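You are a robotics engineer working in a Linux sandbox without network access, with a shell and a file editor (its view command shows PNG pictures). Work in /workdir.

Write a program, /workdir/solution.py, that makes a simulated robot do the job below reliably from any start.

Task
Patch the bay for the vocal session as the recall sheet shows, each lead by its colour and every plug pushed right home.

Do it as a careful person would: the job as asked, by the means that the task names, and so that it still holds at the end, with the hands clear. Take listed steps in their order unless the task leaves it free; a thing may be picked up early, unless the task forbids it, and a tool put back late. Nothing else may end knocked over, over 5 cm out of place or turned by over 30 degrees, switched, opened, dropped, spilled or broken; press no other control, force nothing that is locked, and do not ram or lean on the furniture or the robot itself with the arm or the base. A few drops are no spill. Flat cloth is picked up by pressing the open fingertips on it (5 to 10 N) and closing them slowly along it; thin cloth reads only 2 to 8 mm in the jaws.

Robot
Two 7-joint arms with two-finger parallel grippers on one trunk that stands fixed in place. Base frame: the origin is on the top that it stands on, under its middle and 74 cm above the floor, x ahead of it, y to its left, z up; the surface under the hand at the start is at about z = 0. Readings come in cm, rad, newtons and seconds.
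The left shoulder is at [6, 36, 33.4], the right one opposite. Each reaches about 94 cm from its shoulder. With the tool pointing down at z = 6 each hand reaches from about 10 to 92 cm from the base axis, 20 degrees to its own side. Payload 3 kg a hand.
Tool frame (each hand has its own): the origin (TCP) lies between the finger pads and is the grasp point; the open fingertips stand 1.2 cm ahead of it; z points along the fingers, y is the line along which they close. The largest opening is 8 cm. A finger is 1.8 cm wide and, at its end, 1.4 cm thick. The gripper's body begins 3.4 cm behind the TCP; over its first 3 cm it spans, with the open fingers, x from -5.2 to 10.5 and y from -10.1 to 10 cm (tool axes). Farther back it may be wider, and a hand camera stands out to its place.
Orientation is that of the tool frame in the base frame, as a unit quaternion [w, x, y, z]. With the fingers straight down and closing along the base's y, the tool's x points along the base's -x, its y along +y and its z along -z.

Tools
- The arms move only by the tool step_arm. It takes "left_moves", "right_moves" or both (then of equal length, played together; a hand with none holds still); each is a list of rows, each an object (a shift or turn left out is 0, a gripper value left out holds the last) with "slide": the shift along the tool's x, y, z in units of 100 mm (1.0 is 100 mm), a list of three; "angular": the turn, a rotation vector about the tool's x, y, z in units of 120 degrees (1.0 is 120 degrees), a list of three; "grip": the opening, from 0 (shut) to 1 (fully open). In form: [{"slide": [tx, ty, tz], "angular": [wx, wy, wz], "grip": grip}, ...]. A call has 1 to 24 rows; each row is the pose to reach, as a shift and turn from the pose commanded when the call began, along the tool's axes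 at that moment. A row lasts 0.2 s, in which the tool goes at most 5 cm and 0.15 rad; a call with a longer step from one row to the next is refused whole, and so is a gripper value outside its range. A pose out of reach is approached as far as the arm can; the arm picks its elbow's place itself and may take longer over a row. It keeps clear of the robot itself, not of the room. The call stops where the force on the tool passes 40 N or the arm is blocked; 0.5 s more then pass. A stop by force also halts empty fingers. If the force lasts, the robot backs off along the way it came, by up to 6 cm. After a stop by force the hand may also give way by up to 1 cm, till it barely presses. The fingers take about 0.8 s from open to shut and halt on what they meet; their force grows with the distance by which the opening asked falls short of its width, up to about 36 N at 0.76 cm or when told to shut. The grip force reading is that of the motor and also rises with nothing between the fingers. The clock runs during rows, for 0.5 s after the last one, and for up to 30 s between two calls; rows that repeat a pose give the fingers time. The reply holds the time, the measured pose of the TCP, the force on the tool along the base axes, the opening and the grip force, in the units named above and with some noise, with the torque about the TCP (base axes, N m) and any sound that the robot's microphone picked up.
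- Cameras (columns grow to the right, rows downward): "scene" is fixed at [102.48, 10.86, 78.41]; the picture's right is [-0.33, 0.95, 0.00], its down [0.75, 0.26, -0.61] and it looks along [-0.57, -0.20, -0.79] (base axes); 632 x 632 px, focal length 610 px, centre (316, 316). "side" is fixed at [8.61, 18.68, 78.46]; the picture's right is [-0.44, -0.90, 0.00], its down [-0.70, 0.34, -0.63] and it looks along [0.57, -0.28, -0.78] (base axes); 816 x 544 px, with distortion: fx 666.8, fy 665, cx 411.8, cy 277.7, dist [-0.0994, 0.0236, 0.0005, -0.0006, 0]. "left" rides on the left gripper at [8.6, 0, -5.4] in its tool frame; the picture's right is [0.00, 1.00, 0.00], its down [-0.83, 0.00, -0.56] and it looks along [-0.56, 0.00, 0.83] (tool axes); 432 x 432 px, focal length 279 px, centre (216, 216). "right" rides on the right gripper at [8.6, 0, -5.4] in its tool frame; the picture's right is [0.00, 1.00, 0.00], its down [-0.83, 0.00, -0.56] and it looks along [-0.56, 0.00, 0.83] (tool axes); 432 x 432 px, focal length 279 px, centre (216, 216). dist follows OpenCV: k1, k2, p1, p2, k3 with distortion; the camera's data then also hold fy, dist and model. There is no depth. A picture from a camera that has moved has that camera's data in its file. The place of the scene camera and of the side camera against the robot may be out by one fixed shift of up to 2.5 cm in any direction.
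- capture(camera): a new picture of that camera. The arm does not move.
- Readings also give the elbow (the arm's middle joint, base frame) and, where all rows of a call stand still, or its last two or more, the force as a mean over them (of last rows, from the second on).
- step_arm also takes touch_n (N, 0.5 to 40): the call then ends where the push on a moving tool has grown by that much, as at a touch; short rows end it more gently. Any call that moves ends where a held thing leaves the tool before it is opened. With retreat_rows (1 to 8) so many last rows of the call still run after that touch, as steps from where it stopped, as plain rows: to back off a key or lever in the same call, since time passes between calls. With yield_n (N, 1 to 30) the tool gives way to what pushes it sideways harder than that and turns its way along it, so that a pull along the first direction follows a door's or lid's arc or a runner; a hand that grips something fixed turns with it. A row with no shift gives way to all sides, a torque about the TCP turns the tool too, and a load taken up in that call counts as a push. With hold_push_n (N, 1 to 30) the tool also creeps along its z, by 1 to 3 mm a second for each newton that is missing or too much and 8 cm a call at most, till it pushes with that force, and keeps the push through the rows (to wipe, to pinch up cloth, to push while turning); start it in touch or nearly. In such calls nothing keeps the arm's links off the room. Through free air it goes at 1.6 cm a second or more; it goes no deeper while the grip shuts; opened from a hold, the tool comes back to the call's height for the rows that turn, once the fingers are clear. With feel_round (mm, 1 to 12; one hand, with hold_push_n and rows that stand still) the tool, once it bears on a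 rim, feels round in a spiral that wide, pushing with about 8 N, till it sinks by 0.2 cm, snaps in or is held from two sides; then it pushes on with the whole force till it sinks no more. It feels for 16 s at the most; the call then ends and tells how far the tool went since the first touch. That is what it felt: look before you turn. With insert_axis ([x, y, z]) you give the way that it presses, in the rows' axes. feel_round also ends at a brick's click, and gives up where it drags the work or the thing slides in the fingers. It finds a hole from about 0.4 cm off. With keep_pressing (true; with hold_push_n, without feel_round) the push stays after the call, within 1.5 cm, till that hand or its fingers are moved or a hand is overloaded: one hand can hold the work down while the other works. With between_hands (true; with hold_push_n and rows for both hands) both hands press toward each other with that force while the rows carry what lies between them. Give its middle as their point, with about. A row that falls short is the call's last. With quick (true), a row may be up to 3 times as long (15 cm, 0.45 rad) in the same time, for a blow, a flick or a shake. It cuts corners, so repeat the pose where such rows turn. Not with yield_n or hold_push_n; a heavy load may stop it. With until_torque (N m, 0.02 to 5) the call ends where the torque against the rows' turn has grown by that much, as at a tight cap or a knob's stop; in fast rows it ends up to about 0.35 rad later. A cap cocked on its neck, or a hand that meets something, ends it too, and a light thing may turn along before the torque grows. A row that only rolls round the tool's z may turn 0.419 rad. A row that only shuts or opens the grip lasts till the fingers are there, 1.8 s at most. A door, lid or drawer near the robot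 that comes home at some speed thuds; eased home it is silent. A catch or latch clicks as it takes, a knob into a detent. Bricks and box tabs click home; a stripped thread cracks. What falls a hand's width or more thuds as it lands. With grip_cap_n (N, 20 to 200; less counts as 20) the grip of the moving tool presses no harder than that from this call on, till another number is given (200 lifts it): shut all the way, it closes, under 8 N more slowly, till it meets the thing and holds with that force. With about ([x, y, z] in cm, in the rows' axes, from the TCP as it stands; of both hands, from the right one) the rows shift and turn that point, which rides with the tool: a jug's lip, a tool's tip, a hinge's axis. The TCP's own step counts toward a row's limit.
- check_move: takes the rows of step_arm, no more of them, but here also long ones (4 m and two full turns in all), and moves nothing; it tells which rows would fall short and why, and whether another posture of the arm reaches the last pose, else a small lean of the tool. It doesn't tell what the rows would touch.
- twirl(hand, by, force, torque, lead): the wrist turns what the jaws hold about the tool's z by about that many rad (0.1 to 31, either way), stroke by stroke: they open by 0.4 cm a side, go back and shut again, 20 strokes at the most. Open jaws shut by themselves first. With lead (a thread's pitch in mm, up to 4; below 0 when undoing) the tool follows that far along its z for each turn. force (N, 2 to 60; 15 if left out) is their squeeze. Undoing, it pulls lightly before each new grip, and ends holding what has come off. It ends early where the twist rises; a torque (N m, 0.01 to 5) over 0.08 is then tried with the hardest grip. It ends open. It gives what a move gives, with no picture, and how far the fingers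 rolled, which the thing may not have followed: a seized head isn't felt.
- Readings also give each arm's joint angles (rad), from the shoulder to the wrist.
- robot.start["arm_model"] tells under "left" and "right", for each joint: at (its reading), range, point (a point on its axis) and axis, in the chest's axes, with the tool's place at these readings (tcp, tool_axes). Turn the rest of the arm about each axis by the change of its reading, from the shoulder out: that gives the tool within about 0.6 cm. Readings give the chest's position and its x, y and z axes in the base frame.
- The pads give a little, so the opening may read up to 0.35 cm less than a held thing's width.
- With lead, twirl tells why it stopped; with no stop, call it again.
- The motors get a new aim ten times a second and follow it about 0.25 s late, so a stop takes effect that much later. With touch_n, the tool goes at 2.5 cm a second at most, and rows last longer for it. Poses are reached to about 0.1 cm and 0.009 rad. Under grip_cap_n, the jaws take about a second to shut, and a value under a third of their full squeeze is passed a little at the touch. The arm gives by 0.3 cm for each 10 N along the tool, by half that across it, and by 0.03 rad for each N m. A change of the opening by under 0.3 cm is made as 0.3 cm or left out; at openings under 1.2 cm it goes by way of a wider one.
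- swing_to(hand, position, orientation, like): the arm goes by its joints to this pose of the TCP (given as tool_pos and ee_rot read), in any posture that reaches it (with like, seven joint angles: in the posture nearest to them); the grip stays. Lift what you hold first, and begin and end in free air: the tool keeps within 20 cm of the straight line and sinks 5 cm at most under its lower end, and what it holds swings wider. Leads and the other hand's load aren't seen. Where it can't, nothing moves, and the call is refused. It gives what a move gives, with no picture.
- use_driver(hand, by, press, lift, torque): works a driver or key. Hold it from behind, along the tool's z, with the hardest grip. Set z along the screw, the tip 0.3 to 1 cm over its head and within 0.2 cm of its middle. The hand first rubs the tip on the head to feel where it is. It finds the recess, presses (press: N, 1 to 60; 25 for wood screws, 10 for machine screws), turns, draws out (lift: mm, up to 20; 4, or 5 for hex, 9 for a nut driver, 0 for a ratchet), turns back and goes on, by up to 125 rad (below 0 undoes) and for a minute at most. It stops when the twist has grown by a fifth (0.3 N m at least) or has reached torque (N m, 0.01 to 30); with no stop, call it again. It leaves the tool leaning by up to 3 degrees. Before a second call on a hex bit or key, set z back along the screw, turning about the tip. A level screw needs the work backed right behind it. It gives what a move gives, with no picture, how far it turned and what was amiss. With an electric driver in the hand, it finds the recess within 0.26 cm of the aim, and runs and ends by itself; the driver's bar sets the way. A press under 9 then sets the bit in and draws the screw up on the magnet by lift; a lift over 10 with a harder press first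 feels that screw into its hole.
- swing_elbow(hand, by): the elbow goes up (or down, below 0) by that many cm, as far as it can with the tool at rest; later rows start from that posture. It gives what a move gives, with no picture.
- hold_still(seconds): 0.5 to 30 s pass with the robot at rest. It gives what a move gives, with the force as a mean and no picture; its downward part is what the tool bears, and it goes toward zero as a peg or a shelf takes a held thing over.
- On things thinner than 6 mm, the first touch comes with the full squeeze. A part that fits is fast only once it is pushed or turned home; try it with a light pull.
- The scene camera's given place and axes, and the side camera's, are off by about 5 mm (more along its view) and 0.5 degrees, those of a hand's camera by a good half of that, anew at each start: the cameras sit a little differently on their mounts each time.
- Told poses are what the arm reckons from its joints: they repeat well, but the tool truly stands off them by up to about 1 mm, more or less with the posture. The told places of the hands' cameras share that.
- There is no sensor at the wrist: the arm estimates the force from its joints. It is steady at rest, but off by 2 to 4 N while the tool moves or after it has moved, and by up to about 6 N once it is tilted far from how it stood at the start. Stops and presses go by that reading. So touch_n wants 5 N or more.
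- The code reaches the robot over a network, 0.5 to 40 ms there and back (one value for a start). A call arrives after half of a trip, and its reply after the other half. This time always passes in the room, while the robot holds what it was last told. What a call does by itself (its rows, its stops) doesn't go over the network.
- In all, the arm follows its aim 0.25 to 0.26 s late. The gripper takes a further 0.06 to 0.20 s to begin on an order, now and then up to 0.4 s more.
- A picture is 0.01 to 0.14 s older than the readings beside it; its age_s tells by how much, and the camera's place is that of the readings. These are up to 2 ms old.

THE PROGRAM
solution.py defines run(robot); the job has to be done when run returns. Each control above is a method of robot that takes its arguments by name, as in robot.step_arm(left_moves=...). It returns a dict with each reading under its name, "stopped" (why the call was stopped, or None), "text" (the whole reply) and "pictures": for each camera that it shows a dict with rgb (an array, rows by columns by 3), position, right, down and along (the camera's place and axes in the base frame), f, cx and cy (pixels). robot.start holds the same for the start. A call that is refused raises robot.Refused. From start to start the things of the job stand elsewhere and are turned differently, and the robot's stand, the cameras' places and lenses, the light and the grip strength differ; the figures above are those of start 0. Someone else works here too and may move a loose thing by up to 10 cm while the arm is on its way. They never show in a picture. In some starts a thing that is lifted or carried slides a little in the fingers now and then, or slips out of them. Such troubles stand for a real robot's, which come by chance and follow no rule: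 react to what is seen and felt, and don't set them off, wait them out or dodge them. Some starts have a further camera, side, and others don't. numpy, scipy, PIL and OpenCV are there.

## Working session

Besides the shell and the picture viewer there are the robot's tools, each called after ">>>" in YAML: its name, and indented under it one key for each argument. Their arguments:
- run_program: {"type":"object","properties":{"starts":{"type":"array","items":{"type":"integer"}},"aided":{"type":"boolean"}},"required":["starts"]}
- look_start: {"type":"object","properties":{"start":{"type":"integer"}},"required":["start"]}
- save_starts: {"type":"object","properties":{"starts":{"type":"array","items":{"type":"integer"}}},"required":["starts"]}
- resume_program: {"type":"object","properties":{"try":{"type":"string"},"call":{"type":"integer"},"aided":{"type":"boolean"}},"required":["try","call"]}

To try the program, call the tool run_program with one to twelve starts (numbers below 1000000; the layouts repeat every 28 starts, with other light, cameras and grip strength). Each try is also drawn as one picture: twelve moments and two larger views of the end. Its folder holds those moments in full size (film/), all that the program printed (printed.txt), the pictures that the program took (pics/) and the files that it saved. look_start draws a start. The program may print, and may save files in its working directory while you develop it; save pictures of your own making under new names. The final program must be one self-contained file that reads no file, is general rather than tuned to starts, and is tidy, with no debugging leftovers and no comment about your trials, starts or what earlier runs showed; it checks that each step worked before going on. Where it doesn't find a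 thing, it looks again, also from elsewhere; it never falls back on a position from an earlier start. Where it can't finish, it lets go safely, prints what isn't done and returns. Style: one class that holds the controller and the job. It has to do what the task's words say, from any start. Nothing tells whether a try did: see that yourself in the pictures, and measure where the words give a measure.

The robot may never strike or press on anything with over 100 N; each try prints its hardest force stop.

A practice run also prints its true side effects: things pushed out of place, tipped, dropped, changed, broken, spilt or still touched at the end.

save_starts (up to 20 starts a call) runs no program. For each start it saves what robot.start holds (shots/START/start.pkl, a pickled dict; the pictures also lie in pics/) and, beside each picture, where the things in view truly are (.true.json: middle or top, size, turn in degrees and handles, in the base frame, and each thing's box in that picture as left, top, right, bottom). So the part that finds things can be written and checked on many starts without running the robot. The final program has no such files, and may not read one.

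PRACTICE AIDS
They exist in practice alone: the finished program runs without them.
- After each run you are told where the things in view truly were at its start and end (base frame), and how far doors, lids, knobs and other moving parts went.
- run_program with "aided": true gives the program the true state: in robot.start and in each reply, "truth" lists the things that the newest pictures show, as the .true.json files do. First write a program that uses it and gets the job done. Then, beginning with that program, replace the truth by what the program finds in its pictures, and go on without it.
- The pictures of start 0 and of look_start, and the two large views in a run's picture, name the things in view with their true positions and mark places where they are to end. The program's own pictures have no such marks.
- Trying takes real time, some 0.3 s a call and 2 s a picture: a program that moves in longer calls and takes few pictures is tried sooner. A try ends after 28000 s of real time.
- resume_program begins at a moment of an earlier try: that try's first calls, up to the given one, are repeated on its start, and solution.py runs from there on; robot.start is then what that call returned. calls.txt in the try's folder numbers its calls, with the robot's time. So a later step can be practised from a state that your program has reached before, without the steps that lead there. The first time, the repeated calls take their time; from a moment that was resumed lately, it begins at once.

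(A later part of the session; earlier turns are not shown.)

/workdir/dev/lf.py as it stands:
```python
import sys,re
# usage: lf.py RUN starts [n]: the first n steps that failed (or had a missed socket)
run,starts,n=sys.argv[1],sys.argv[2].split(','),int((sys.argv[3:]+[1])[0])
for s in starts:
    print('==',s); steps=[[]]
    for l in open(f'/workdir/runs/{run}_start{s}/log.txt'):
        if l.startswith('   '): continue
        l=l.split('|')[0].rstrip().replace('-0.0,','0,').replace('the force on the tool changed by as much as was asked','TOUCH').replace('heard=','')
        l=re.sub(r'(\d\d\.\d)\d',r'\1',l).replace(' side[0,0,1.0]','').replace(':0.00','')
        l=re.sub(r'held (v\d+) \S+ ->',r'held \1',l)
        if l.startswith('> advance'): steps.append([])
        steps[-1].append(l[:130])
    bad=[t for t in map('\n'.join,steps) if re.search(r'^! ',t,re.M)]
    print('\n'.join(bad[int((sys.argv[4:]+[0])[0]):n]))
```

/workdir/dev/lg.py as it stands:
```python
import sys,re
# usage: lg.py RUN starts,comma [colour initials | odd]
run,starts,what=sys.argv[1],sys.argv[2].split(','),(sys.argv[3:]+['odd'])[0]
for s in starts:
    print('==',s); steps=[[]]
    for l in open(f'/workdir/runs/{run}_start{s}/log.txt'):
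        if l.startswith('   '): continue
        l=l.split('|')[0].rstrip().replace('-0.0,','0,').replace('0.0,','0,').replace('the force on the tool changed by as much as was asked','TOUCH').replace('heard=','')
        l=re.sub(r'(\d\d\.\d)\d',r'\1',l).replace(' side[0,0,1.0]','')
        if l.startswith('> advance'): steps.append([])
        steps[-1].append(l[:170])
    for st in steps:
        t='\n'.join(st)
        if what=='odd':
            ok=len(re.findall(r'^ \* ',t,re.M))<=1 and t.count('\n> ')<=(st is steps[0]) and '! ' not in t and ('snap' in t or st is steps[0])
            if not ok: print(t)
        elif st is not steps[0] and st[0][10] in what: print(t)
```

>>> run_program:
  starts: [3,4,5,7,13,22,23,26]
  aided: true

```text
start 3: the program ran to its end; ended at 1059 s after 550 calls; force stops 0; side effects: none; picture: runs/019_start3/film.png
truly, at the start (base frame, cm): green jack lead middle [56.3, -5.8, 0.4]; green jack plug middle [58.1, -15.6, 0.7], turned 179.0 degrees; green jack plug middle [54.1, -15.5, 0.7], turned 179.0 degrees; red jack lead middle [33.5, -15.5, 0.4]; red jack plug middle [32.7, -25.4, 0.7], turned 164.0 degrees; red jack plug middle [28.9, -24.4, 0.7], turned 164.0 degrees; yellow jack lead middle [78.5, -8.1, 0.4]; yellow jack plug middle [75.8, -17.7, 0.7], turned 153.0 degrees; yellow jack plug middle [72.2, -15.9, 0.7], turned 153.0 degrees; purple jack lead middle [32.9, 1.2, 0.4]; purple jack plug middle [31.7, -8.8, 0.7], turned 162.0 degrees; purple jack plug middle [27.9, -7.5, 0.7], turned 162.0 degrees; orange jack lead middle [44.6, -4.3, 0.4]; orange jack plug middle [48.1, -13.7, 0.7], turned -171.0 degrees; orange jack plug middle [44.2, -14.3, 0.7], turned -171.0 degrees; white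 jack lead middle [65.9, -0.7, 0.4]
truly, at the end (base frame, cm): green jack lead middle [57.8, -28.6, 13.0]; green jack plug middle [62.9, -28.1, 5.4], turned -59.0 degrees; green jack plug middle [53.6, -23.9, 5.4], turned 2.0 degrees; red jack lead middle [60.1, -25.5, 15.0]; red jack plug middle [62.8, -23.9, 5.4], turned -87.0 degrees; red jack plug middle [59.8, -28.1, 5.4], turned -88.0 degrees; yellow jack lead middle [56.1, -25.9, 15.2]; yellow jack plug middle [56.7, -23.9, 5.4], turned -63.0 degrees; yellow jack plug middle [56.7, -28.1, 5.4], turned -71.0 degrees; purple jack lead middle [57.4, -29.4, 13.6]; purple jack plug middle [53.5, -28.1, 5.4], turned 25.0 degrees; purple jack plug middle [59.7, -23.9, 5.4], turned 1.0 degrees; orange jack lead middle [46.3, -30.5, 9.9]; orange jack plug middle [44.2, -23.9, 5.4], turned 2.0 degrees; orange jack plug middle [50.5, -28.1, 5.4], turned 30.0 degrees; white jack lead middle [45.4, -27.6, 14.7]
Done: the bay is patched as the recall sheet shows.

start 4: the program ran to its end; ended at 1150 s after 604 calls; force stops 0; side effects: none; picture: runs/019_start4/film.png
truly, at the start (base frame, cm): green jack lead middle [61.8, -5.1, 0.4]; green jack plug middle [61.0, -15.1, 0.7], turned 164.0 degrees; green jack plug middle [57.2, -14.0, 0.7], turned 164.0 degrees; red jack lead middle [45.5, 1.1, 1.0]; red jack plug middle [38.2, -5.1, 0.7], turned -44.0 degrees; red jack plug middle [36.5, -1.9, 0.8], turned -77.0 degrees; yellow jack lead middle [69.6, -2.5, 0.4]; yellow jack plug middle [76.5, -9.7, 0.7], turned -147.0 degrees; yellow jack plug middle [73.1, -11.8, 0.7], turned -147.0 degrees; purple jack lead middle [25.8, -8.2, 0.4]; purple jack plug middle [29.9, -17.3,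 0.7], turned -167.0 degrees; purple jack plug middle [26.0, -18.2, 0.7], turned -167.0 degrees; orange jack lead middle [47.1, -0.2, 0.4]; orange jack plug middle [53.9, -7.6, 0.7], turned -150.0 degrees; orange jack plug middle [50.1, -9.8, 0.7], turned -151.0 degrees; white jack lead middle [78.9, -15.9, 0.4]
truly, at the end (base frame, cm): green jack lead middle [57.8, -28.2, 13.4]; green jack plug middle [62.9, -28.1, 5.4], turned -128.0 degrees; green jack plug middle [53.6, -23.9, 5.4], turned 4.0 degrees; red jack lead middle [60.3, -25.4, 15.0]; red jack plug middle [62.8, -23.9, 5.4], turned -68.0 degrees; red jack plug middle [59.8, -28.1, 5.4], turned -82.0 degrees; yellow jack lead middle [56.1, -25.9, 15.2]; yellow jack plug middle [56.7, -23.9, 5.4], turned -76.0 degrees; yellow jack plug middle [56.7, -28.1, 5.4], turned -79.0 degrees; purple jack lead middle [57.4, -29.0, 13.8]; purple jack plug middle [53.5, -28.1, 5.4], turned 58.0 degrees; purple jack plug middle [59.8, -23.9, 5.4], turned -4.0 degrees; orange jack lead middle [46.3, -30.4, 9.6]; orange jack plug middle [44.2, -23.9, 5.4], turned -1.0 degrees; orange jack plug middle [50.5, -28.1, 5.4], turned 27.0 degrees; white jack lead middle [45.3, -27.3, 14.8]
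Setback: no plug is in the fingers
Setback: the arm fell short
Done: the bay is patched as the recall sheet shows.

start 5: the program ran to its end; ended at 888 s after 493 calls; force stops 0; side effects: none; picture: runs/019_start5/film.png
truly, at the start (base frame, cm): green jack lead middle [57.4, 4.9, 0.4]; green jack plug middle [58.4, -4.7, 0.7], turned 173.0 degrees; green jack plug middle [54.5, -4.8, 0.7], turned 174.0 degrees; red jack lead middle [39.2, 0.1, 0.4]; red jack plug middle [40.6, -9.8, 0.7], turned 177.0 degrees; red jack plug middle [36.6, -9.6, 0.7], turned 177.0 degrees; yellow jack lead middle [74.2, -1.9, 0.4]; yellow jack plug middle [80.8, -9.5, 0.7], turned -151.0 degrees; yellow jack plug middle [77.3, -11.4, 0.7], turned -151.0 degrees; purple jack lead middle [29.6, -0.2, 0.4]; purple jack plug middle [31.3, -10.0, 0.7], turned 179.0 degrees; purple jack plug middle [27.3, -9.9, 0.7], turned 179.0 degrees; orange jack lead middle [48.7, 4.4, 0.4]; orange jack plug middle [49.7, -5.5, 0.7], turned 175.0 degrees; orange jack plug middle [45.8, -5.1, 0.7], turned 175.0 degrees; white jack lead middle [64.8, 4.0, 0.4]
truly, at the end (base frame, cm): green jack lead middle [57.8, -23.1, 13.8]; green jack plug middle [62.9, -23.1, 5.4], turned -125.0 degrees; green jack plug middle [53.6, -18.9, 5.4], turned 3.0 degrees; red jack lead middle [61.1, -20.4, 15.1]; red jack plug middle [62.9, -18.9, 5.4], turned -86.0 degrees; red jack plug middle [59.8, -23.1, 5.4], turned -92.0 degrees; yellow jack lead middle [56.0, -20.9, 15.2]; yellow jack plug middle [56.7, -18.9, 5.4], turned -77.0 degrees; yellow jack plug middle [56.7, -23.1, 5.4], turned -82.0 degrees; purple jack lead middle [57.4, -23.7, 14.2]; purple jack plug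 middle [53.5, -23.1, 5.4], turned 33.0 degrees; purple jack plug middle [59.8, -18.9, 5.4], turned 0.0 degrees; orange jack lead middle [46.4, -25.4, 9.6]; orange jack plug middle [44.2, -18.9, 5.4], turned 2.0 degrees; orange jack plug middle [50.5, -23.1, 5.4], turned 29.0 degrees; white jack lead middle [45.5, -22.5, 14.6]
Done: the bay is patched as the recall sheet shows.

start 7: the program ran to its end; ended at 879 s after 477 calls; force stops 0; side effects: none; picture: runs/019_start7/film.png
truly, at the start (base frame, cm): green jack lead middle [57.0, 2.6, 0.4]; green jack plug middle [58.9, -7.2, 0.7], turned 180.0 degrees; green jack plug middle [54.9, -7.2, 0.7], turned 180.0 degrees; red jack lead middle [39.8, 0.4, 0.4]; red jack plug middle [39.9, -9.5, 0.7], turned 169.0 degrees; red jack plug middle [36.0, -8.8, 0.7], turned 169.0 degrees; yellow jack lead middle [71.3, -8.3, 0.4]; yellow jack plug middle [77.3, -16.3, 0.7], turned -155.0 degrees; yellow jack plug middle [73.7, -18.0, 0.7], turned -155.0 degrees; purple jack lead middle [32.5, 5.6, 0.4]; purple jack plug middle [30.8, -4.3, 0.7], turned 159.0 degrees; purple jack plug middle [27.1, -2.8, 0.7], turned 159.0 degrees; orange jack lead middle [47.1, 5.7, 0.4]; orange jack plug middle [50.4, -3.8, 0.7], turned -172.0 degrees; orange jack plug middle [46.4, -4.3, 0.7], turned -172.0 degrees; white jack lead middle [66.5, -0.6, 0.7]
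truly, at the end (base frame, cm): green jack lead middle [57.8, -23.9, 12.8]; green jack plug middle [62.9, -23.1, 5.4], turned -62.0 degrees; green jack plug middle [53.6, -18.9, 5.4], turned 4.0 degrees; red jack lead middle [60.1, -20.5, 15.0]; red jack plug middle [62.8, -18.9, 5.4], turned -78.0 degrees; red jack plug middle [59.8, -23.1, 5.4], turned -84.0 degrees; yellow jack lead middle [52.7, -23.7, 8.9]; yellow jack plug middle [56.7, -18.9, 5.4], turned -2.0 degrees; yellow jack plug middle [56.6, -23.1, 5.4], turned -34.0 degrees; purple jack lead middle [57.5, -24.5, 13.3]; purple jack plug middle [53.5, -23.1, 5.4], turned 38.0 degrees; purple jack plug middle [59.7, -18.9, 5.4], turned 0.0 degrees; orange jack lead middle [46.0, -25.4, 10.1]; orange jack plug middle [44.2, -18.9, 5.4], turned -6.0 degrees; orange jack plug middle [50.5, -23.1, 5.4], turned 26.0 degrees; white jack lead middle [44.8, -21.0, 14.9]
Done: the bay is patched as the recall sheet shows.

start 13: the program ran to its end; ended at 970 s after 530 calls; force stops 0; side effects: none; picture: runs/019_start13/film.png
truly, at the start (base frame, cm): green jack lead middle [63.4, 2.3, 0.6]; green jack plug middle [59.5, -6.5, 0.7], turned 146.0 degrees; green jack plug middle [58.0, -5.8, 0.7], turned 156.0 degrees; red jack lead middle [36.1, 3.8, 0.4]; red jack plug middle [39.8, -5.3, 0.7], turned -169.0 degrees; red jack plug middle [36.9, -6.0, 0.7], turned -164.0 degrees; yellow jack lead middle [83.0, 1.7, 0.4]; yellow jack plug middle [78.9, -7.4, 0.7], turned 144.0 degrees; yellow jack plug middle [75.6, -5.0, 0.7], turned 144.0 degrees; purple jack lead middle [32.5, -6.3, 0.4]; purple jack plug middle [34.2, -16.2, 0.7], turned 179.0 degrees; purple jack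 plug middle [30.2, -16.0, 0.7], turned 178.0 degrees; orange jack lead middle [44.7, 0.1, 0.4]; orange jack plug middle [48.2, -9.3, 0.7], turned -171.0 degrees; orange jack plug middle [44.3, -9.9, 0.7], turned -171.0 degrees; white jack lead middle [67.6, 0.4, 0.5]
truly, at the end (base frame, cm): green jack lead middle [56.7, -23.4, 13.7]; green jack plug middle [53.5, -18.9, 5.4], turned -67.0 degrees; green jack plug middle [62.9, -23.1, 5.5], turned -99.0 degrees; red jack lead middle [58.6, -19.6, 13.7]; red jack plug middle [62.9, -18.9, 5.4], turned -75.0 degrees; red jack plug middle [59.8, -23.1, 5.4], turned -77.0 degrees; yellow jack lead middle [59.9, -24.8, 9.8]; yellow jack plug middle [56.6, -23.1, 5.4], turned 53.0 degrees; yellow jack plug middle [56.6, -18.9, 5.4], turned -6.0 degrees; purple jack lead middle [57.8, -25.2, 12.3]; purple jack plug middle [53.5, -23.1, 5.4], turned 37.0 degrees; purple jack plug middle [59.7, -18.9, 5.4], turned 3.0 degrees; orange jack lead middle [46.5, -25.5, 9.7]; orange jack plug middle [44.3, -18.9, 5.4], turned 6.0 degrees; orange jack plug middle [50.5, -23.1, 5.4], turned 36.0 degrees; white jack lead middle [42.5, -18.7, 14.1]
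Done: the bay is patched as the recall sheet shows.

start 22: the program ran to its end; ended at 923 s after 505 calls; force stops 0; side effects: none; picture: runs/019_start22/film.png
truly, at the start (base frame, cm): green jack lead middle [56.0, 0.5, 0.4]; green jack plug middle [57.7, -9.3, 0.7], turned 178.0 degrees; green jack plug middle [53.7, -9.2, 0.7], turned 178.0 degrees; red jack lead middle [33.9, -10.7, 0.4]; red jack plug middle [32.6, -20.6, 0.7], turned 161.0 degrees; red jack plug middle [28.8, -19.3, 0.7], turned 161.0 degrees; yellow jack lead middle [77.4, 3.6, 0.4]; yellow jack plug middle [79.9, -6.1, 0.7], turned -177.0 degrees; yellow jack plug middle [75.9, -6.3, 0.7], turned -177.0 degrees; purple jack lead middle [34.6, 1.8, 0.4]; purple jack plug middle [31.5, -7.7, 0.7], turned 150.0 degrees; purple jack plug middle [28.0, -5.8, 0.7], turned 150.0 degrees; orange jack lead middle [46.2, 1.4, 0.4]; orange jack plug middle [49.7, -8.0, 0.7], turned -171.0 degrees; orange jack plug middle [45.8, -8.6, 0.7], turned -171.0 degrees; white jack lead middle [68.1, 6.2, 0.4]
truly, at the end (base frame, cm): green jack lead middle [57.8, -23.1, 13.7]; green jack plug middle [62.9, -23.1, 5.4], turned -124.0 degrees; green jack plug middle [53.6, -18.9, 5.4], turned 2.0 degrees; red jack lead middle [61.1, -20.4, 15.1]; red jack plug middle [62.9, -18.9, 5.4], turned -87.0 degrees; red jack plug middle [59.8, -23.1, 5.4], turned -94.0 degrees; yellow jack lead middle [56.1, -20.9, 15.2]; yellow jack plug middle [56.7, -18.9, 5.4], turned -77.0 degrees; yellow jack plug middle [56.7, -23.1, 5.4], turned -77.0 degrees; purple jack lead middle [57.4, -23.8, 14.1]; purple jack plug middle [53.5, -23.1, 5.4], turned 31.0 degrees; purple jack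 plug middle [59.7, -18.9, 5.4], turned 4.0 degrees; orange jack lead middle [46.5, -25.4, 9.4]; orange jack plug middle [44.2, -18.9, 5.4], turned 5.0 degrees; orange jack plug middle [50.5, -23.1, 5.4], turned 33.0 degrees; white jack lead middle [45.4, -22.0, 14.8]
Done: the bay is patched as the recall sheet shows.

start 23: the program ran to its end; ended at 1587 s after 858 calls; force stops 0; side effects: none; picture: runs/019_start23/film.png
truly, at the start (base frame, cm): green jack lead middle [54.7, 4.7, 0.4]; green jack plug middle [59.0, -4.3, 0.7], turned -166.0 degrees; green jack plug middle [55.2, -5.3, 0.7], turned -166.0 degrees; red jack lead middle [39.3, 7.0, 0.4]; red jack plug middle [41.9, -2.6, 0.7], turned -176.0 degrees; red jack plug middle [37.9, -2.9, 0.7], turned -176.0 degrees; yellow jack lead middle [68.7, -8.2, 1.3]; yellow jack plug middle [74.2, -16.2, 0.7], turned -155.0 degrees; yellow jack plug middle [70.6, -17.9, 0.7], turned -155.0 degrees; purple jack lead middle [29.2, -6.9, 0.4]; purple jack plug middle [30.4, -16.8, 0.7], turned 176.0 degrees; purple jack plug middle [26.4, -16.5, 0.7], turned 176.0 degrees; orange jack lead middle [45.4, 1.5, 0.4]; orange jack plug middle [49.9, -7.4, 0.7], turned -165.0 degrees; orange jack plug middle [46.0, -8.4, 0.7], turned -165.0 degrees; white jack lead middle [70.0, 3.2, 0.4]
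truly, at the end (base frame, cm): green jack lead middle [57.7, -23.4, 13.1]; green jack plug middle [62.9, -23.1, 5.4], turned -112.0 degrees; green jack plug middle [53.5, -18.9, 5.4], turned 11.0 degrees; red jack lead middle [61.1, -20.5, 15.1]; red jack plug middle [62.8, -18.9, 5.4], turned -82.0 degrees; red jack plug middle [59.8, -23.1, 5.4], turned -97.0 degrees; yellow jack lead middle [63.0, -16.8, 8.1]; yellow jack plug middle [56.6, -18.9, 5.4], turned -3.0 degrees; yellow jack plug middle [59.0, -11.1, 0.7], turned 63.0 degrees; purple jack lead middle [57.7, -24.4, 13.5]; purple jack plug middle [53.5, -23.1, 5.4], turned 30.0 degrees; purple jack plug middle [59.8, -18.9, 5.4], turned 6.0 degrees; orange jack lead middle [46.2, -25.4, 9.8]; orange jack plug middle [44.2, -18.9, 5.4], turned 4.0 degrees; orange jack plug middle [50.4, -23.1, 5.4], turned 28.0 degrees; white jack lead middle [45.4, -22.8, 14.6]
Setback: no plug is in the fingers
Setback: the fingers met something on the way to the plug
Setback: the fingers met something on the way to the plug
Setback: the arm fell short
Setback: the fingers met something on the way to the plug
Not done: these leads are not home: yellow

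start 26: the program ran to its end; ended at 1998 s after 1269 calls; force stops 1, the hardest at 40 N; side effects: pb yellow a on the floor; pb yellow b on the floor; picture: runs/019_start26/film.png
truly, at the start (base frame, cm): green jack lead middle [54.9, -0.6, 0.4]; green jack plug middle [56.9, -10.4, 0.7], turned 180.0 degrees; green jack plug middle [52.9, -10.4, 0.7], turned -180.0 degrees; red jack lead middle [35.6, 1.7, 0.4]; red jack plug middle [40.9, -6.8, 0.7], turned -160.0 degrees; red jack plug middle [37.1, -8.1, 0.7], turned -160.0 degrees; yellow jack lead middle [74.0, 0.0, 0.4]; yellow jack plug middle [78.1, -9.1, 0.7], turned -167.0 degrees; yellow jack plug middle [74.2, -10.0, 0.7], turned -167.0 degrees; purple jack lead middle [33.3, -7.1, 0.4]; purple jack plug middle [33.3, -17.2, 0.7], turned 150.0 degrees; purple jack plug middle [29.8, -15.2, 0.7], turned 150.0 degrees; orange jack lead middle [48.0, 3.3, 0.4]; orange jack plug middle [49.3, -6.6, 0.7], turned 176.0 degrees; orange jack plug middle [45.3, -6.3, 0.7], turned 176.0 degrees; white jack lead middle [65.6, 6.6, 0.4]
truly, at the end (base frame, cm): green jack lead middle [57.3, -24.1, 11.8]; green jack plug middle [62.9, -23.1, 5.4], turned -79.0 degrees; green jack plug middle [53.6, -18.9, 5.4], turned -1.0 degrees; red jack lead middle [61.3, -25.0, 8.2]; red jack plug middle [59.7, -23.1, 5.4], turned -33.0 degrees; red jack plug middle [62.9, -18.9, 5.4], turned 0.0 degrees; yellow jack lead middle [79.0, 24.0, -73.5]; yellow jack plug middle [89.4, 27.1, -72.7], turned 123.0 degrees; yellow jack plug middle [81.9, 34.3, -73.0], turned 144.0 degrees; purple jack lead middle [57.5, -23.9, 9.0]; purple jack plug middle [53.5, -23.1, 5.4], turned 27.0 degrees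; purple jack plug middle [59.7, -18.9, 5.4], turned 1.0 degrees; orange jack lead middle [45.8, -25.3, 10.6]; orange jack plug middle [44.2, -18.9, 5.4], turned 1.0 degrees; orange jack plug middle [50.4, -23.1, 5.4], turned 25.0 degrees; white jack lead middle [45.3, -22.1, 14.8]
Setback: the yellow lead was not found
Setback: the yellow lead was not found
Setback: the yellow lead was not found
Setback: the yellow lead was not found
Setback: the yellow lead was not found
Setback: the yellow lead was not found
Setback: the yellow lead was not found
Setback: the yellow lead was not found
Setback: the yellow lead was not found
Setback: the yellow lead was not found
Not done: these leads are not home: yellow
```

```bash
cd /workdir/dev; wc -l src/*; python3 lf.py 019 26 6; echo ------; python3 lg.py 019 26 y | cut -c1-260 | head -150
```

```text
  261 src/00_head.py
  210 src/10_motion.py
  226 src/20_look.py
  202 src/30_plugs.py
  185 src/40_plan.py
  195 src/50_hands.py
  147 src/90_tail.py
 1426 total
== 26
> advance yellow #263 v47
< find () TRUE 89.4,27.1,-72.7/104 81.9,34.3,-73.0/97
> survey  #272 v50
!  look_at ([61.0,-20.0,6.01],5,65,20) no hand can look from there
!  look_at ([61.0,-20.0,6.01],85,55,22) no hand can look from there
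!  look_at ([61.0,-20.0,6.01],-80,55,22) no hand can look from there
< find () TRUE 89.4,27.1,-72.7/104 81.9,34.3,-73.0/97
!  look_at ([43.0,-19.9,6.01],5,65,20) no hand can look from there
!  look_at ([43.0,-19.9,6.01],85,55,22) no hand can look from there
!  look_at ([43.0,-19.9,6.01],-80,55,22) no hand can look from there
< find () TRUE 89.4,27.1,-72.7/104 81.9,34.3,-73.0/97
!  advance failed: the yellow lead was not found
> recover  #320 v64
< inspect v65 2 4 A B TRUE off:
> advance yellow #331 v66
< find () TRUE 89.4,27.1,-72.7/104 81.9,34.3,-73.0/97
> survey  #340 v69
!  look_at ([61.0,-20.0,6.01],5,65,20) no hand can look from there
!  look_at ([61.0,-20.0,6.01],85,55,22) no hand can look from there
!  look_at ([61.0,-20.0,6.01],-80,55,22) no hand can look from there
< find () TRUE 89.4,27.1,-72.7/104 81.9,34.3,-73.0/97
!  look_at ([43.0,-19.9,6.01],5,65,20) no hand can look from there
!  look_at ([43.0,-19.9,6.01],85,55,22) no hand can look from there
!  look_at ([43.0,-19.9,6.01],-80,55,22) no hand can look from there
< find () TRUE 89.4,27.1,-72.7/104 81.9,34.3,-73.0/97
!  advance failed: the yellow lead was not found
> recover  #388 v83
< inspect v84 2 4 A B TRUE off:
> advance yellow #399 v85
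!  look_at ([68.3,-27.4,3.62],85,55,22) no hand can look from there
< find () TRUE 89.4,27.1,-72.7/104 81.9,34.3,-73.0/97
> survey  #416 v90
!  look_at ([61.0,-20.0,6.01],5,65,20) no hand can look from there
!  look_at ([61.0,-20.0,6.01],85,55,22) no hand can look from there
!  look_at ([61.0,-20.0,6.01],-80,55,22) no hand can look from there
< find () TRUE 89.4,27.1,-72.7/104 81.9,34.3,-73.0/97
!  look_at ([43.0,-19.9,6.01],5,65,20) no hand can look from there
!  look_at ([43.0,-19.9,6.01],85,55,22) no hand can look from there
!  look_at ([43.0,-19.9,6.01],-80,55,22) no hand can look from there
< find () TRUE 89.4,27.1,-72.7/104 81.9,34.3,-73.0/97
!  advance failed: the yellow lead was not found
> recover  #462 v104
< inspect v105 2 4 A B TRUE off:
> advance yellow #473 v106
!  look_at ([68.3,-27.4,3.63],85,55,22) no hand can look from there
< find () TRUE 89.4,27.1,-72.7/104 81.9,34.3,-73.0/97
> survey  #490 v111
!  look_at ([61.0,-20.0,6.01],5,65,20) no hand can look from there
!  look_at ([61.0,-20.0,6.01],85,55,22) no hand can look from there
!  look_at ([61.0,-20.0,6.01],-80,55,22) no hand can look from there
< find () TRUE 89.4,27.1,-72.7/104 81.9,34.3,-73.0/97
!  look_at ([43.0,-19.9,6.01],5,65,20) no hand can look from there
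!  look_at ([43.0,-19.9,6.01],85,55,22) no hand can look from there
!  look_at ([43.0,-19.9,6.01],-80,55,22) no hand can look from there
< find () TRUE 89.4,27.1,-72.7/104 81.9,34.3,-73.0/97
!  advance failed: the yellow lead was not found
> recover  #539 v125
< inspect v126 2 4 A B TRUE off:
> advance yellow #760 v158
< find () TRUE 89.4,27.1,-72.7/104 81.9,34.3,-73.0/97
> survey  #771 v161
!  look_at ([61.0,-20.0,6.01],5,65,20) no hand can look from there
!  look_at ([61.0,-20.0,6.01],85,55,22) no hand can look from there
!  look_at ([61.0,-20.0,6.01],-80,55,22) no hand can look from there
< find () TRUE 89.4,27.1,-72.7/104 81.9,34.3,-73.0/97
!  look_at ([43.0,-19.9,6.01],5,65,20) no hand can look from there
!  look_at ([43.0,-19.9,6.01],85,55,22) no hand can look from there
!  look_at ([43.0,-19.9,6.01],-80,55,22) no hand can look from there
< find () TRUE 89.4,27.1,-72.7/104 81.9,34.3,-73.0/97
!  advance failed: the yellow lead was not found
> recover  #819 v175
< inspect v181 1 2 4 5 8 A B D F G TRUE off:
> advance yellow #846 v182
< find () TRUE 89.4,27.1,-72.7/104 81.9,34.3,-73.0/97
> survey  #856 v185
!  look_at ([68.5,-28.1,2.96],5,65,20) no hand can look from there
!  look_at ([68.5,-28.1,2.96],85,55,22) no hand can look from there
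< find () TRUE 89.4,27.1,-72.7/104 81.9,34.3,-73.0/97
!  look_at ([43.0,-19.9,6.01],5,65,20) no hand can look from there
!  look_at ([43.0,-19.9,6.01],85,55,22) no hand can look from there
!  look_at ([43.0,-19.9,6.01],-80,55,22) no hand can look from there
< find () TRUE 89.4,27.1,-72.7/104 81.9,34.3,-73.0/97
!  advance failed: the yellow lead was not found
> recover  #903 v199
< inspect v205 1 2 4 5 8 A B D F G TRUE off:
------
== 26
> advance yellow #39 v12
< find ([[74.2,-10.3,0.69],[-0.22,0.98,0.0]],[[78.1,-9.48,0.69],[-0.22,0.98,0.0]]) TRUE 78.1,-9.1,0.7/90 74.2,-10,0.7/90
< reach G(r s44 c10/0 at[74.3,-10.3,0.7]) (0, 2)
< held v15 p44(0.97,0.00,2.19) -> p44(0.99,0.04,2.22) TRUE 54.1,-5.6,5.9/9 56.7,-11.1,16.5/0
< held v16 p44(0.99,0.04,2.22) -> p44(0.99,0.02,2.23) TRUE 55.3,-14.8,3.4/5 56.7,-23.1,9.7/0
< carry S(h-80 c4 staged)
 * #66 st r (57.5,-22.9,8.46) F2 w1.25 sank (0.02,-0.01,-0.63)
 * #70 st r (57.3,-22.9,7.13) F3 w1.30 sank (0.04,0.03,-1.36) snap
> advance yellow #72 v17
< find ([[55.3,-14.5,2.9],[-0.17,-0.14,0.98]]) TRUE 55.3,-14.6,3.3/13 56.6,-23.1,5.4/0
< reach G(l s44 c4/0 at[55.4,-14.5,2.9] side[0,1.0,0.1]) (1, 2)
< held v20 p44(1.00,0.00,2.21) -> p45(1.02,0.00,2.19) TRUE 56.6,-13.9,13.5/1 56.6,-23.1,5.4/0
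< held v21 p45(1.02,0.00,2.19) -> p45(1.02,0.03,2.20) TRUE 56.6,-18.8,9.7/0 56.6,-23.1,5.4/0
< carry S(h0 c0)
 * #99 st l (56.5,-18.0,8.35) F3 w1.30 sank (-0.02,0.01,-0.73)
 * #101 st l (56.6,-18.0,7.22) F4 w1.30 sank (0.04,-0.04,-1.15) snap
> advance yellow #263 v47
< find () TRUE 89.4,27.1,-72.7/104 81.9,34.3,-73.0/97
> survey  #272 v50
!  look_at ([61.0,-20,6.01],5,65,20) no hand can look from there
!  look_at ([61.0,-20,6.01],85,55,22) no hand can look from there
!  look_at ([61.0,-20,6.01],-80,55,22) no hand can look from there
< find () TRUE 89.4,27.1,-72.7/104 81.9,34.3,-73.0/97
!  look_at ([43.0,-19.9,6.01],5,65,20) no hand can look from there
!  look_at ([43.0,-19.9,6.01],85,55,22) no hand can look from there
!  look_at ([43.0,-19.9,6.01],-80,55,22) no hand can look from there
< find () TRUE 89.4,27.1,-72.7/104 81.9,34.3,-73.0/97
!  advance failed: the yellow lead was not found
> recover  #320 v64
< inspect v65 2:0.00 4:0.00 A:0.00 B:0.00 TRUE off:
> advance yellow #331 v66
< find () TRUE 89.4,27.1,-72.7/104 81.9,34.3,-73.0/97
> survey  #340 v69
!  look_at ([61.0,-20,6.01],5,65,20) no hand can look from there
!  look_at ([61.0,-20,6.01],85,55,22) no hand can look from there
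!  look_at ([61.0,-20,6.01],-80,55,22) no hand can look from there
< find () TRUE 89.4,27.1,-72.7/104 81.9,34.3,-73.0/97
!  look_at ([43.0,-19.9,6.01],5,65,20) no hand can look from there
!  look_at ([43.0,-19.9,6.01],85,55,22) no hand can look from there
!  look_at ([43.0,-19.9,6.01],-80,55,22) no hand can look from there
< find () TRUE 89.4,27.1,-72.7/104 81.9,34.3,-73.0/97
!  advance failed: the yellow lead was not found
> recover  #388 v83
< inspect v84 2:0.00 4:0.00 A:0.00 B:0.00 TRUE off:
> advance yellow #399 v85
!  look_at ([68.3,-27.4,3.62],85,55,22) no hand can look from there
< find () TRUE 89.4,27.1,-72.7/104 81.9,34.3,-73.0/97
> survey  #416 v90
!  look_at ([61.0,-20,6.01],5,65,20) no hand can look from there
!  look_at ([61.0,-20,6.01],85,55,22) no hand can look from there
!  look_at ([61.0,-20,6.01],-80,55,22) no hand can look from there
< find () TRUE 89.4,27.1,-72.7/104 81.9,34.3,-73.0/97
!  look_at ([43.0,-19.9,6.01],5,65,20) no hand can look from there
!  look_at ([43.0,-19.9,6.01],85,55,22) no hand can look from there
!  look_at ([43.0,-19.9,6.01],-80,55,22) no hand can look from there
< find () TRUE 89.4,27.1,-72.7/104 81.9,34.3,-73.0/97
!  advance failed: the yellow lead was not found
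> recover  #462 v104
< inspect v105 2:0.00 4:0.00 A:0.00 B:0.00 TRUE off:
> advance yellow #473 v106
!  look_at ([68.3,-27.4,3.63],85,55,22) no hand can look from there
< find () TRUE 89.4,27.1,-72.7/104 81.9,34.3,-73.0/97
> survey  #490 v111
!  look_at ([61.0,-20,6.01],5,65,20) no hand can look from there
!  look_at ([61.0,-20,6.01],85,55,22) no hand can look from there
!  look_at ([61.0,-20,6.01],-80,55,22) no hand can look from there
< find () TRUE 89.4,27.1,-72.7/104 81.9,34.3,-73.0/97
!  look_at ([43.0,-19.9,6.01],5,65,20) no hand can look from there
!  look_at ([43.0,-19.9,6.01],85,55,22) no hand can look from there
!  look_at ([43.0,-19.9,6.01],-80,55,22) no hand can look from there
< find () TRUE 89.4,27.1,-72.7/104 81.9,34.3,-73.0/97
!  advance failed: the yellow lead was not found
> recover  #539 v125
< inspect v126 2:0.00 4:0.00 A:0.00 B:0.00 TRUE off:
> advance yellow #760 v158
< find () TRUE 89.4,27.1,-72.7/104 81.9,34.3,-73.0/97
> survey  #771 v161
!  look_at ([61.0,-20,6.01],5,65,20) no hand can look from there
!  look_at ([61.0,-20,6.01],85,55,22) no hand can look from there
!  look_at ([61.0,-20,6.01],-80,55,22) no hand can look from there
< find () TRUE 89.4,27.1,-72.7/104 81.9,34.3,-73.0/97
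!  look_at ([43.0,-19.9,6.01],5,65,20) no hand can look from there
!  look_at ([43.0,-19.9,6.01],85,55,22) no hand can look from there
!  look_at ([43.0,-19.9,6.01],-80,55,22) no hand can look from there
< find () TRUE 89.4,27.1,-72.7/104 81.9,34.3,-73.0/97
!  advance failed: the yellow lead was not found
> recover  #819 v175
< inspect v181 1:0.00 2:0.00 4:0.00 5:0.00 8:0.00 A:0.00 B:0.00 D:0.00 F:0.00 G:0.00 TRUE off:
> advance yellow #846 v182
< find () TRUE 89.4,27.1,-72.7/104 81.9,34.3,-73.0/97
> survey  #856 v185
!  look_at ([68.5,-28.1,2.96],5,65,20) no hand can look from there
!  look_at ([68.5,-28.1,2.96],85,55,22) no hand can look from there
< find () TRUE 89.4,27.1,-72.7/104 81.9,34.3,-73.0/97
!  look_at ([43.0,-19.9,6.01],5,65,20) no hand can look from there
!  look_at ([43.0,-19.9,6.01],85,55,22) no hand can look from there
!  look_at ([43.0,-19.9,6.01],-80,55,22) no hand can look from there
< find () TRUE 89.4,27.1,-72.7/104 81.9,34.3,-73.0/97
!  advance failed: the yellow lead was not found
> recover  #903 v199
< inspect v205 1:0.00 2:0.00 4:0.00 5:0.00 8:0.00 A:0.00 B:0.00 D:0.00 F:0.00 G:0.00 TRUE off:
> advance yellow #930 v206
< find () TRUE 89.4,27.1,-72.7/104 81.9,34.3,-73.0/97
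> survey  #940 v209
!  look_at ([61.0,-20,6.01],5,65,20) no hand can look from there
!  look_at ([61.0,-20,6.01],85,55,22) no hand can look from there
!  look_at ([61.0,-20,6.01],-80,55,22) no hand can look from there
< find () TRUE 89.4,27.1,-72.7/104 81.9,34.3,-73.0/97
!  look_at ([43.0,-19.9,6.01],5,65,20) no hand can look from there
!  look_at ([43.0,-19.9,6.01],85,55,22) no hand can look from there
!  look_at ([43.0,-19.9,6.01],-80,55,22) no hand can look from there
< find () TRUE 89.4,27.1,-72.7/104 81.9,34.3,-73.0/97
!  advance failed: the yellow lead was not found
> recover  #988 v223
< inspect v229 1:0.00 2:0.00 4:0.00 5:0.00 8:0.00 A:0.00 B:0.00 D:0.00 F:0.00 G:0.00 TRUE off:
> advance yellow #1015 v230
< find () TRUE 89.4,27.1,-72.7/104 81.9,34.3,-73.0/97
> survey  #1025 v233
!  look_at ([68.4,-28.1,3.01],5,65,20) no hand can look from there
!  look_at ([68.4,-28.1,3.01],85,55,22) no hand can look from there
< find () TRUE 89.4,27.1,-72.7/104 81.9,34.3,-73.0/97
!  look_at ([43.0,-19.9,6.01],5,65,20) no hand can look from there
!  look_at ([43.0,-19.9,6.01],85,55,22) no hand can look from there
!  look_at ([43.0,-19.9,6.01],-80,55,22) no hand can look from there
< find () TRUE 89.4,27.1,-72.7/104 81.9,34.3,-73.0/97
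!  advance failed: the yellow lead was not found
> recover  #1071 v247
< inspect v253 1:0.00 2:0.00 4:0.00 5:0.00 8:0.00 A:0.00 B:0.00 D:0.00 F:0.00 G:0.00 TRUE off:
> advance yellow #1098 v254
< find () TRUE 89.4,27.1,-72.7/104 81.9,34.3,-73.0/97
> survey  #1108 v257
!  look_at ([61.0,-20,6.01],5,65,20) no hand can look from there
!  look_at ([61.0,-20,6.01],85,55,22) no hand can look from there
!  look_at ([61.0,-20,6.01],-80,55,22) no hand can look from there
< find () TRUE 89.4,27.1,-72.7/104 81.9,34.3,-73.0/97
!  look_at ([43.0,-19.9,6.01],5,65,20) no hand can look from there
!  look_at ([43.0,-19.9,6.01],85,55,22) no hand can look from there
!  look_at ([43.0,-19.9,6.01],-80,55,22) no hand can look from there
< find () TRUE 89.4,27.1,-72.7/104 81.9,34.3,-73.0/97
!  advance failed: the yellow lead was not found
> recover  #1156 v271
< inspect v277 1:0.00 2:0.00 4:0.00 5:0.00 8:0.00 A:0.00 B:0.00 D:0.00 F:0.00 G:0.00 TRUE off:
> advance yellow #1183 v278
< find () TRUE 89.4,27.1,-72.7/104 81.9,34.3,-73.0/97
> survey  #1193 v281
!  look_at ([61.0,-20,6.01],5,65,20) no hand can look from there
!  look_at ([61.0,-20,6.01],85,55,22) no hand can look from there
!  look_at ([61.0,-20,6.01],-80,55,22) no hand can look from there
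< find () TRUE 89.4,27.1,-72.7/104 81.9,34.3,-73.0/97
```

```bash
cd /workdir/dev; cat lg.py | head -60; R=$(ls -d /workdir/runs/019_start26 2>/dev/null || ls -d ../runs/019_start26); echo $R; grep -n "#10[0-9]\b\|#11[0-9]\b\|#12[0-9]\b" $R/printed.txt | cut -c1-260 | head -60
```

```text
import sys,re
# usage: lg.py RUN starts,comma [colour initials | odd]
run,starts,what=sys.argv[1],sys.argv[2].split(','),(sys.argv[3:]+['odd'])[0]
for s in starts:
    print('==',s); steps=[[]]
    for l in open(f'/workdir/runs/{run}_start{s}/log.txt'):
        if l.startswith('   '): continue
        l=l.split('|')[0].rstrip().replace('-0.0,','0,').replace('0.0,','0,').replace('the force on the tool changed by as much as was asked','TOUCH').replace('heard=','')
        l=re.sub(r'(\d\d\.\d)\d',r'\1',l).replace(' side[0,0,1.0]','')
        if l.startswith('> advance'): steps.append([])
        steps[-1].append(l[:170])
    for st in steps:
        t='\n'.join(st)
        if what=='odd':
            ok=len(re.findall(r'^ \* ',t,re.M))<=1 and t.count('\n> ')<=(st is steps[0]) and '! ' not in t and ('snap' in t or st is steps[0])
            if not ok: print(t)
        elif st is not steps[0] and st[0][10] in what: print(t)
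/workdir/runs/019_start26
```

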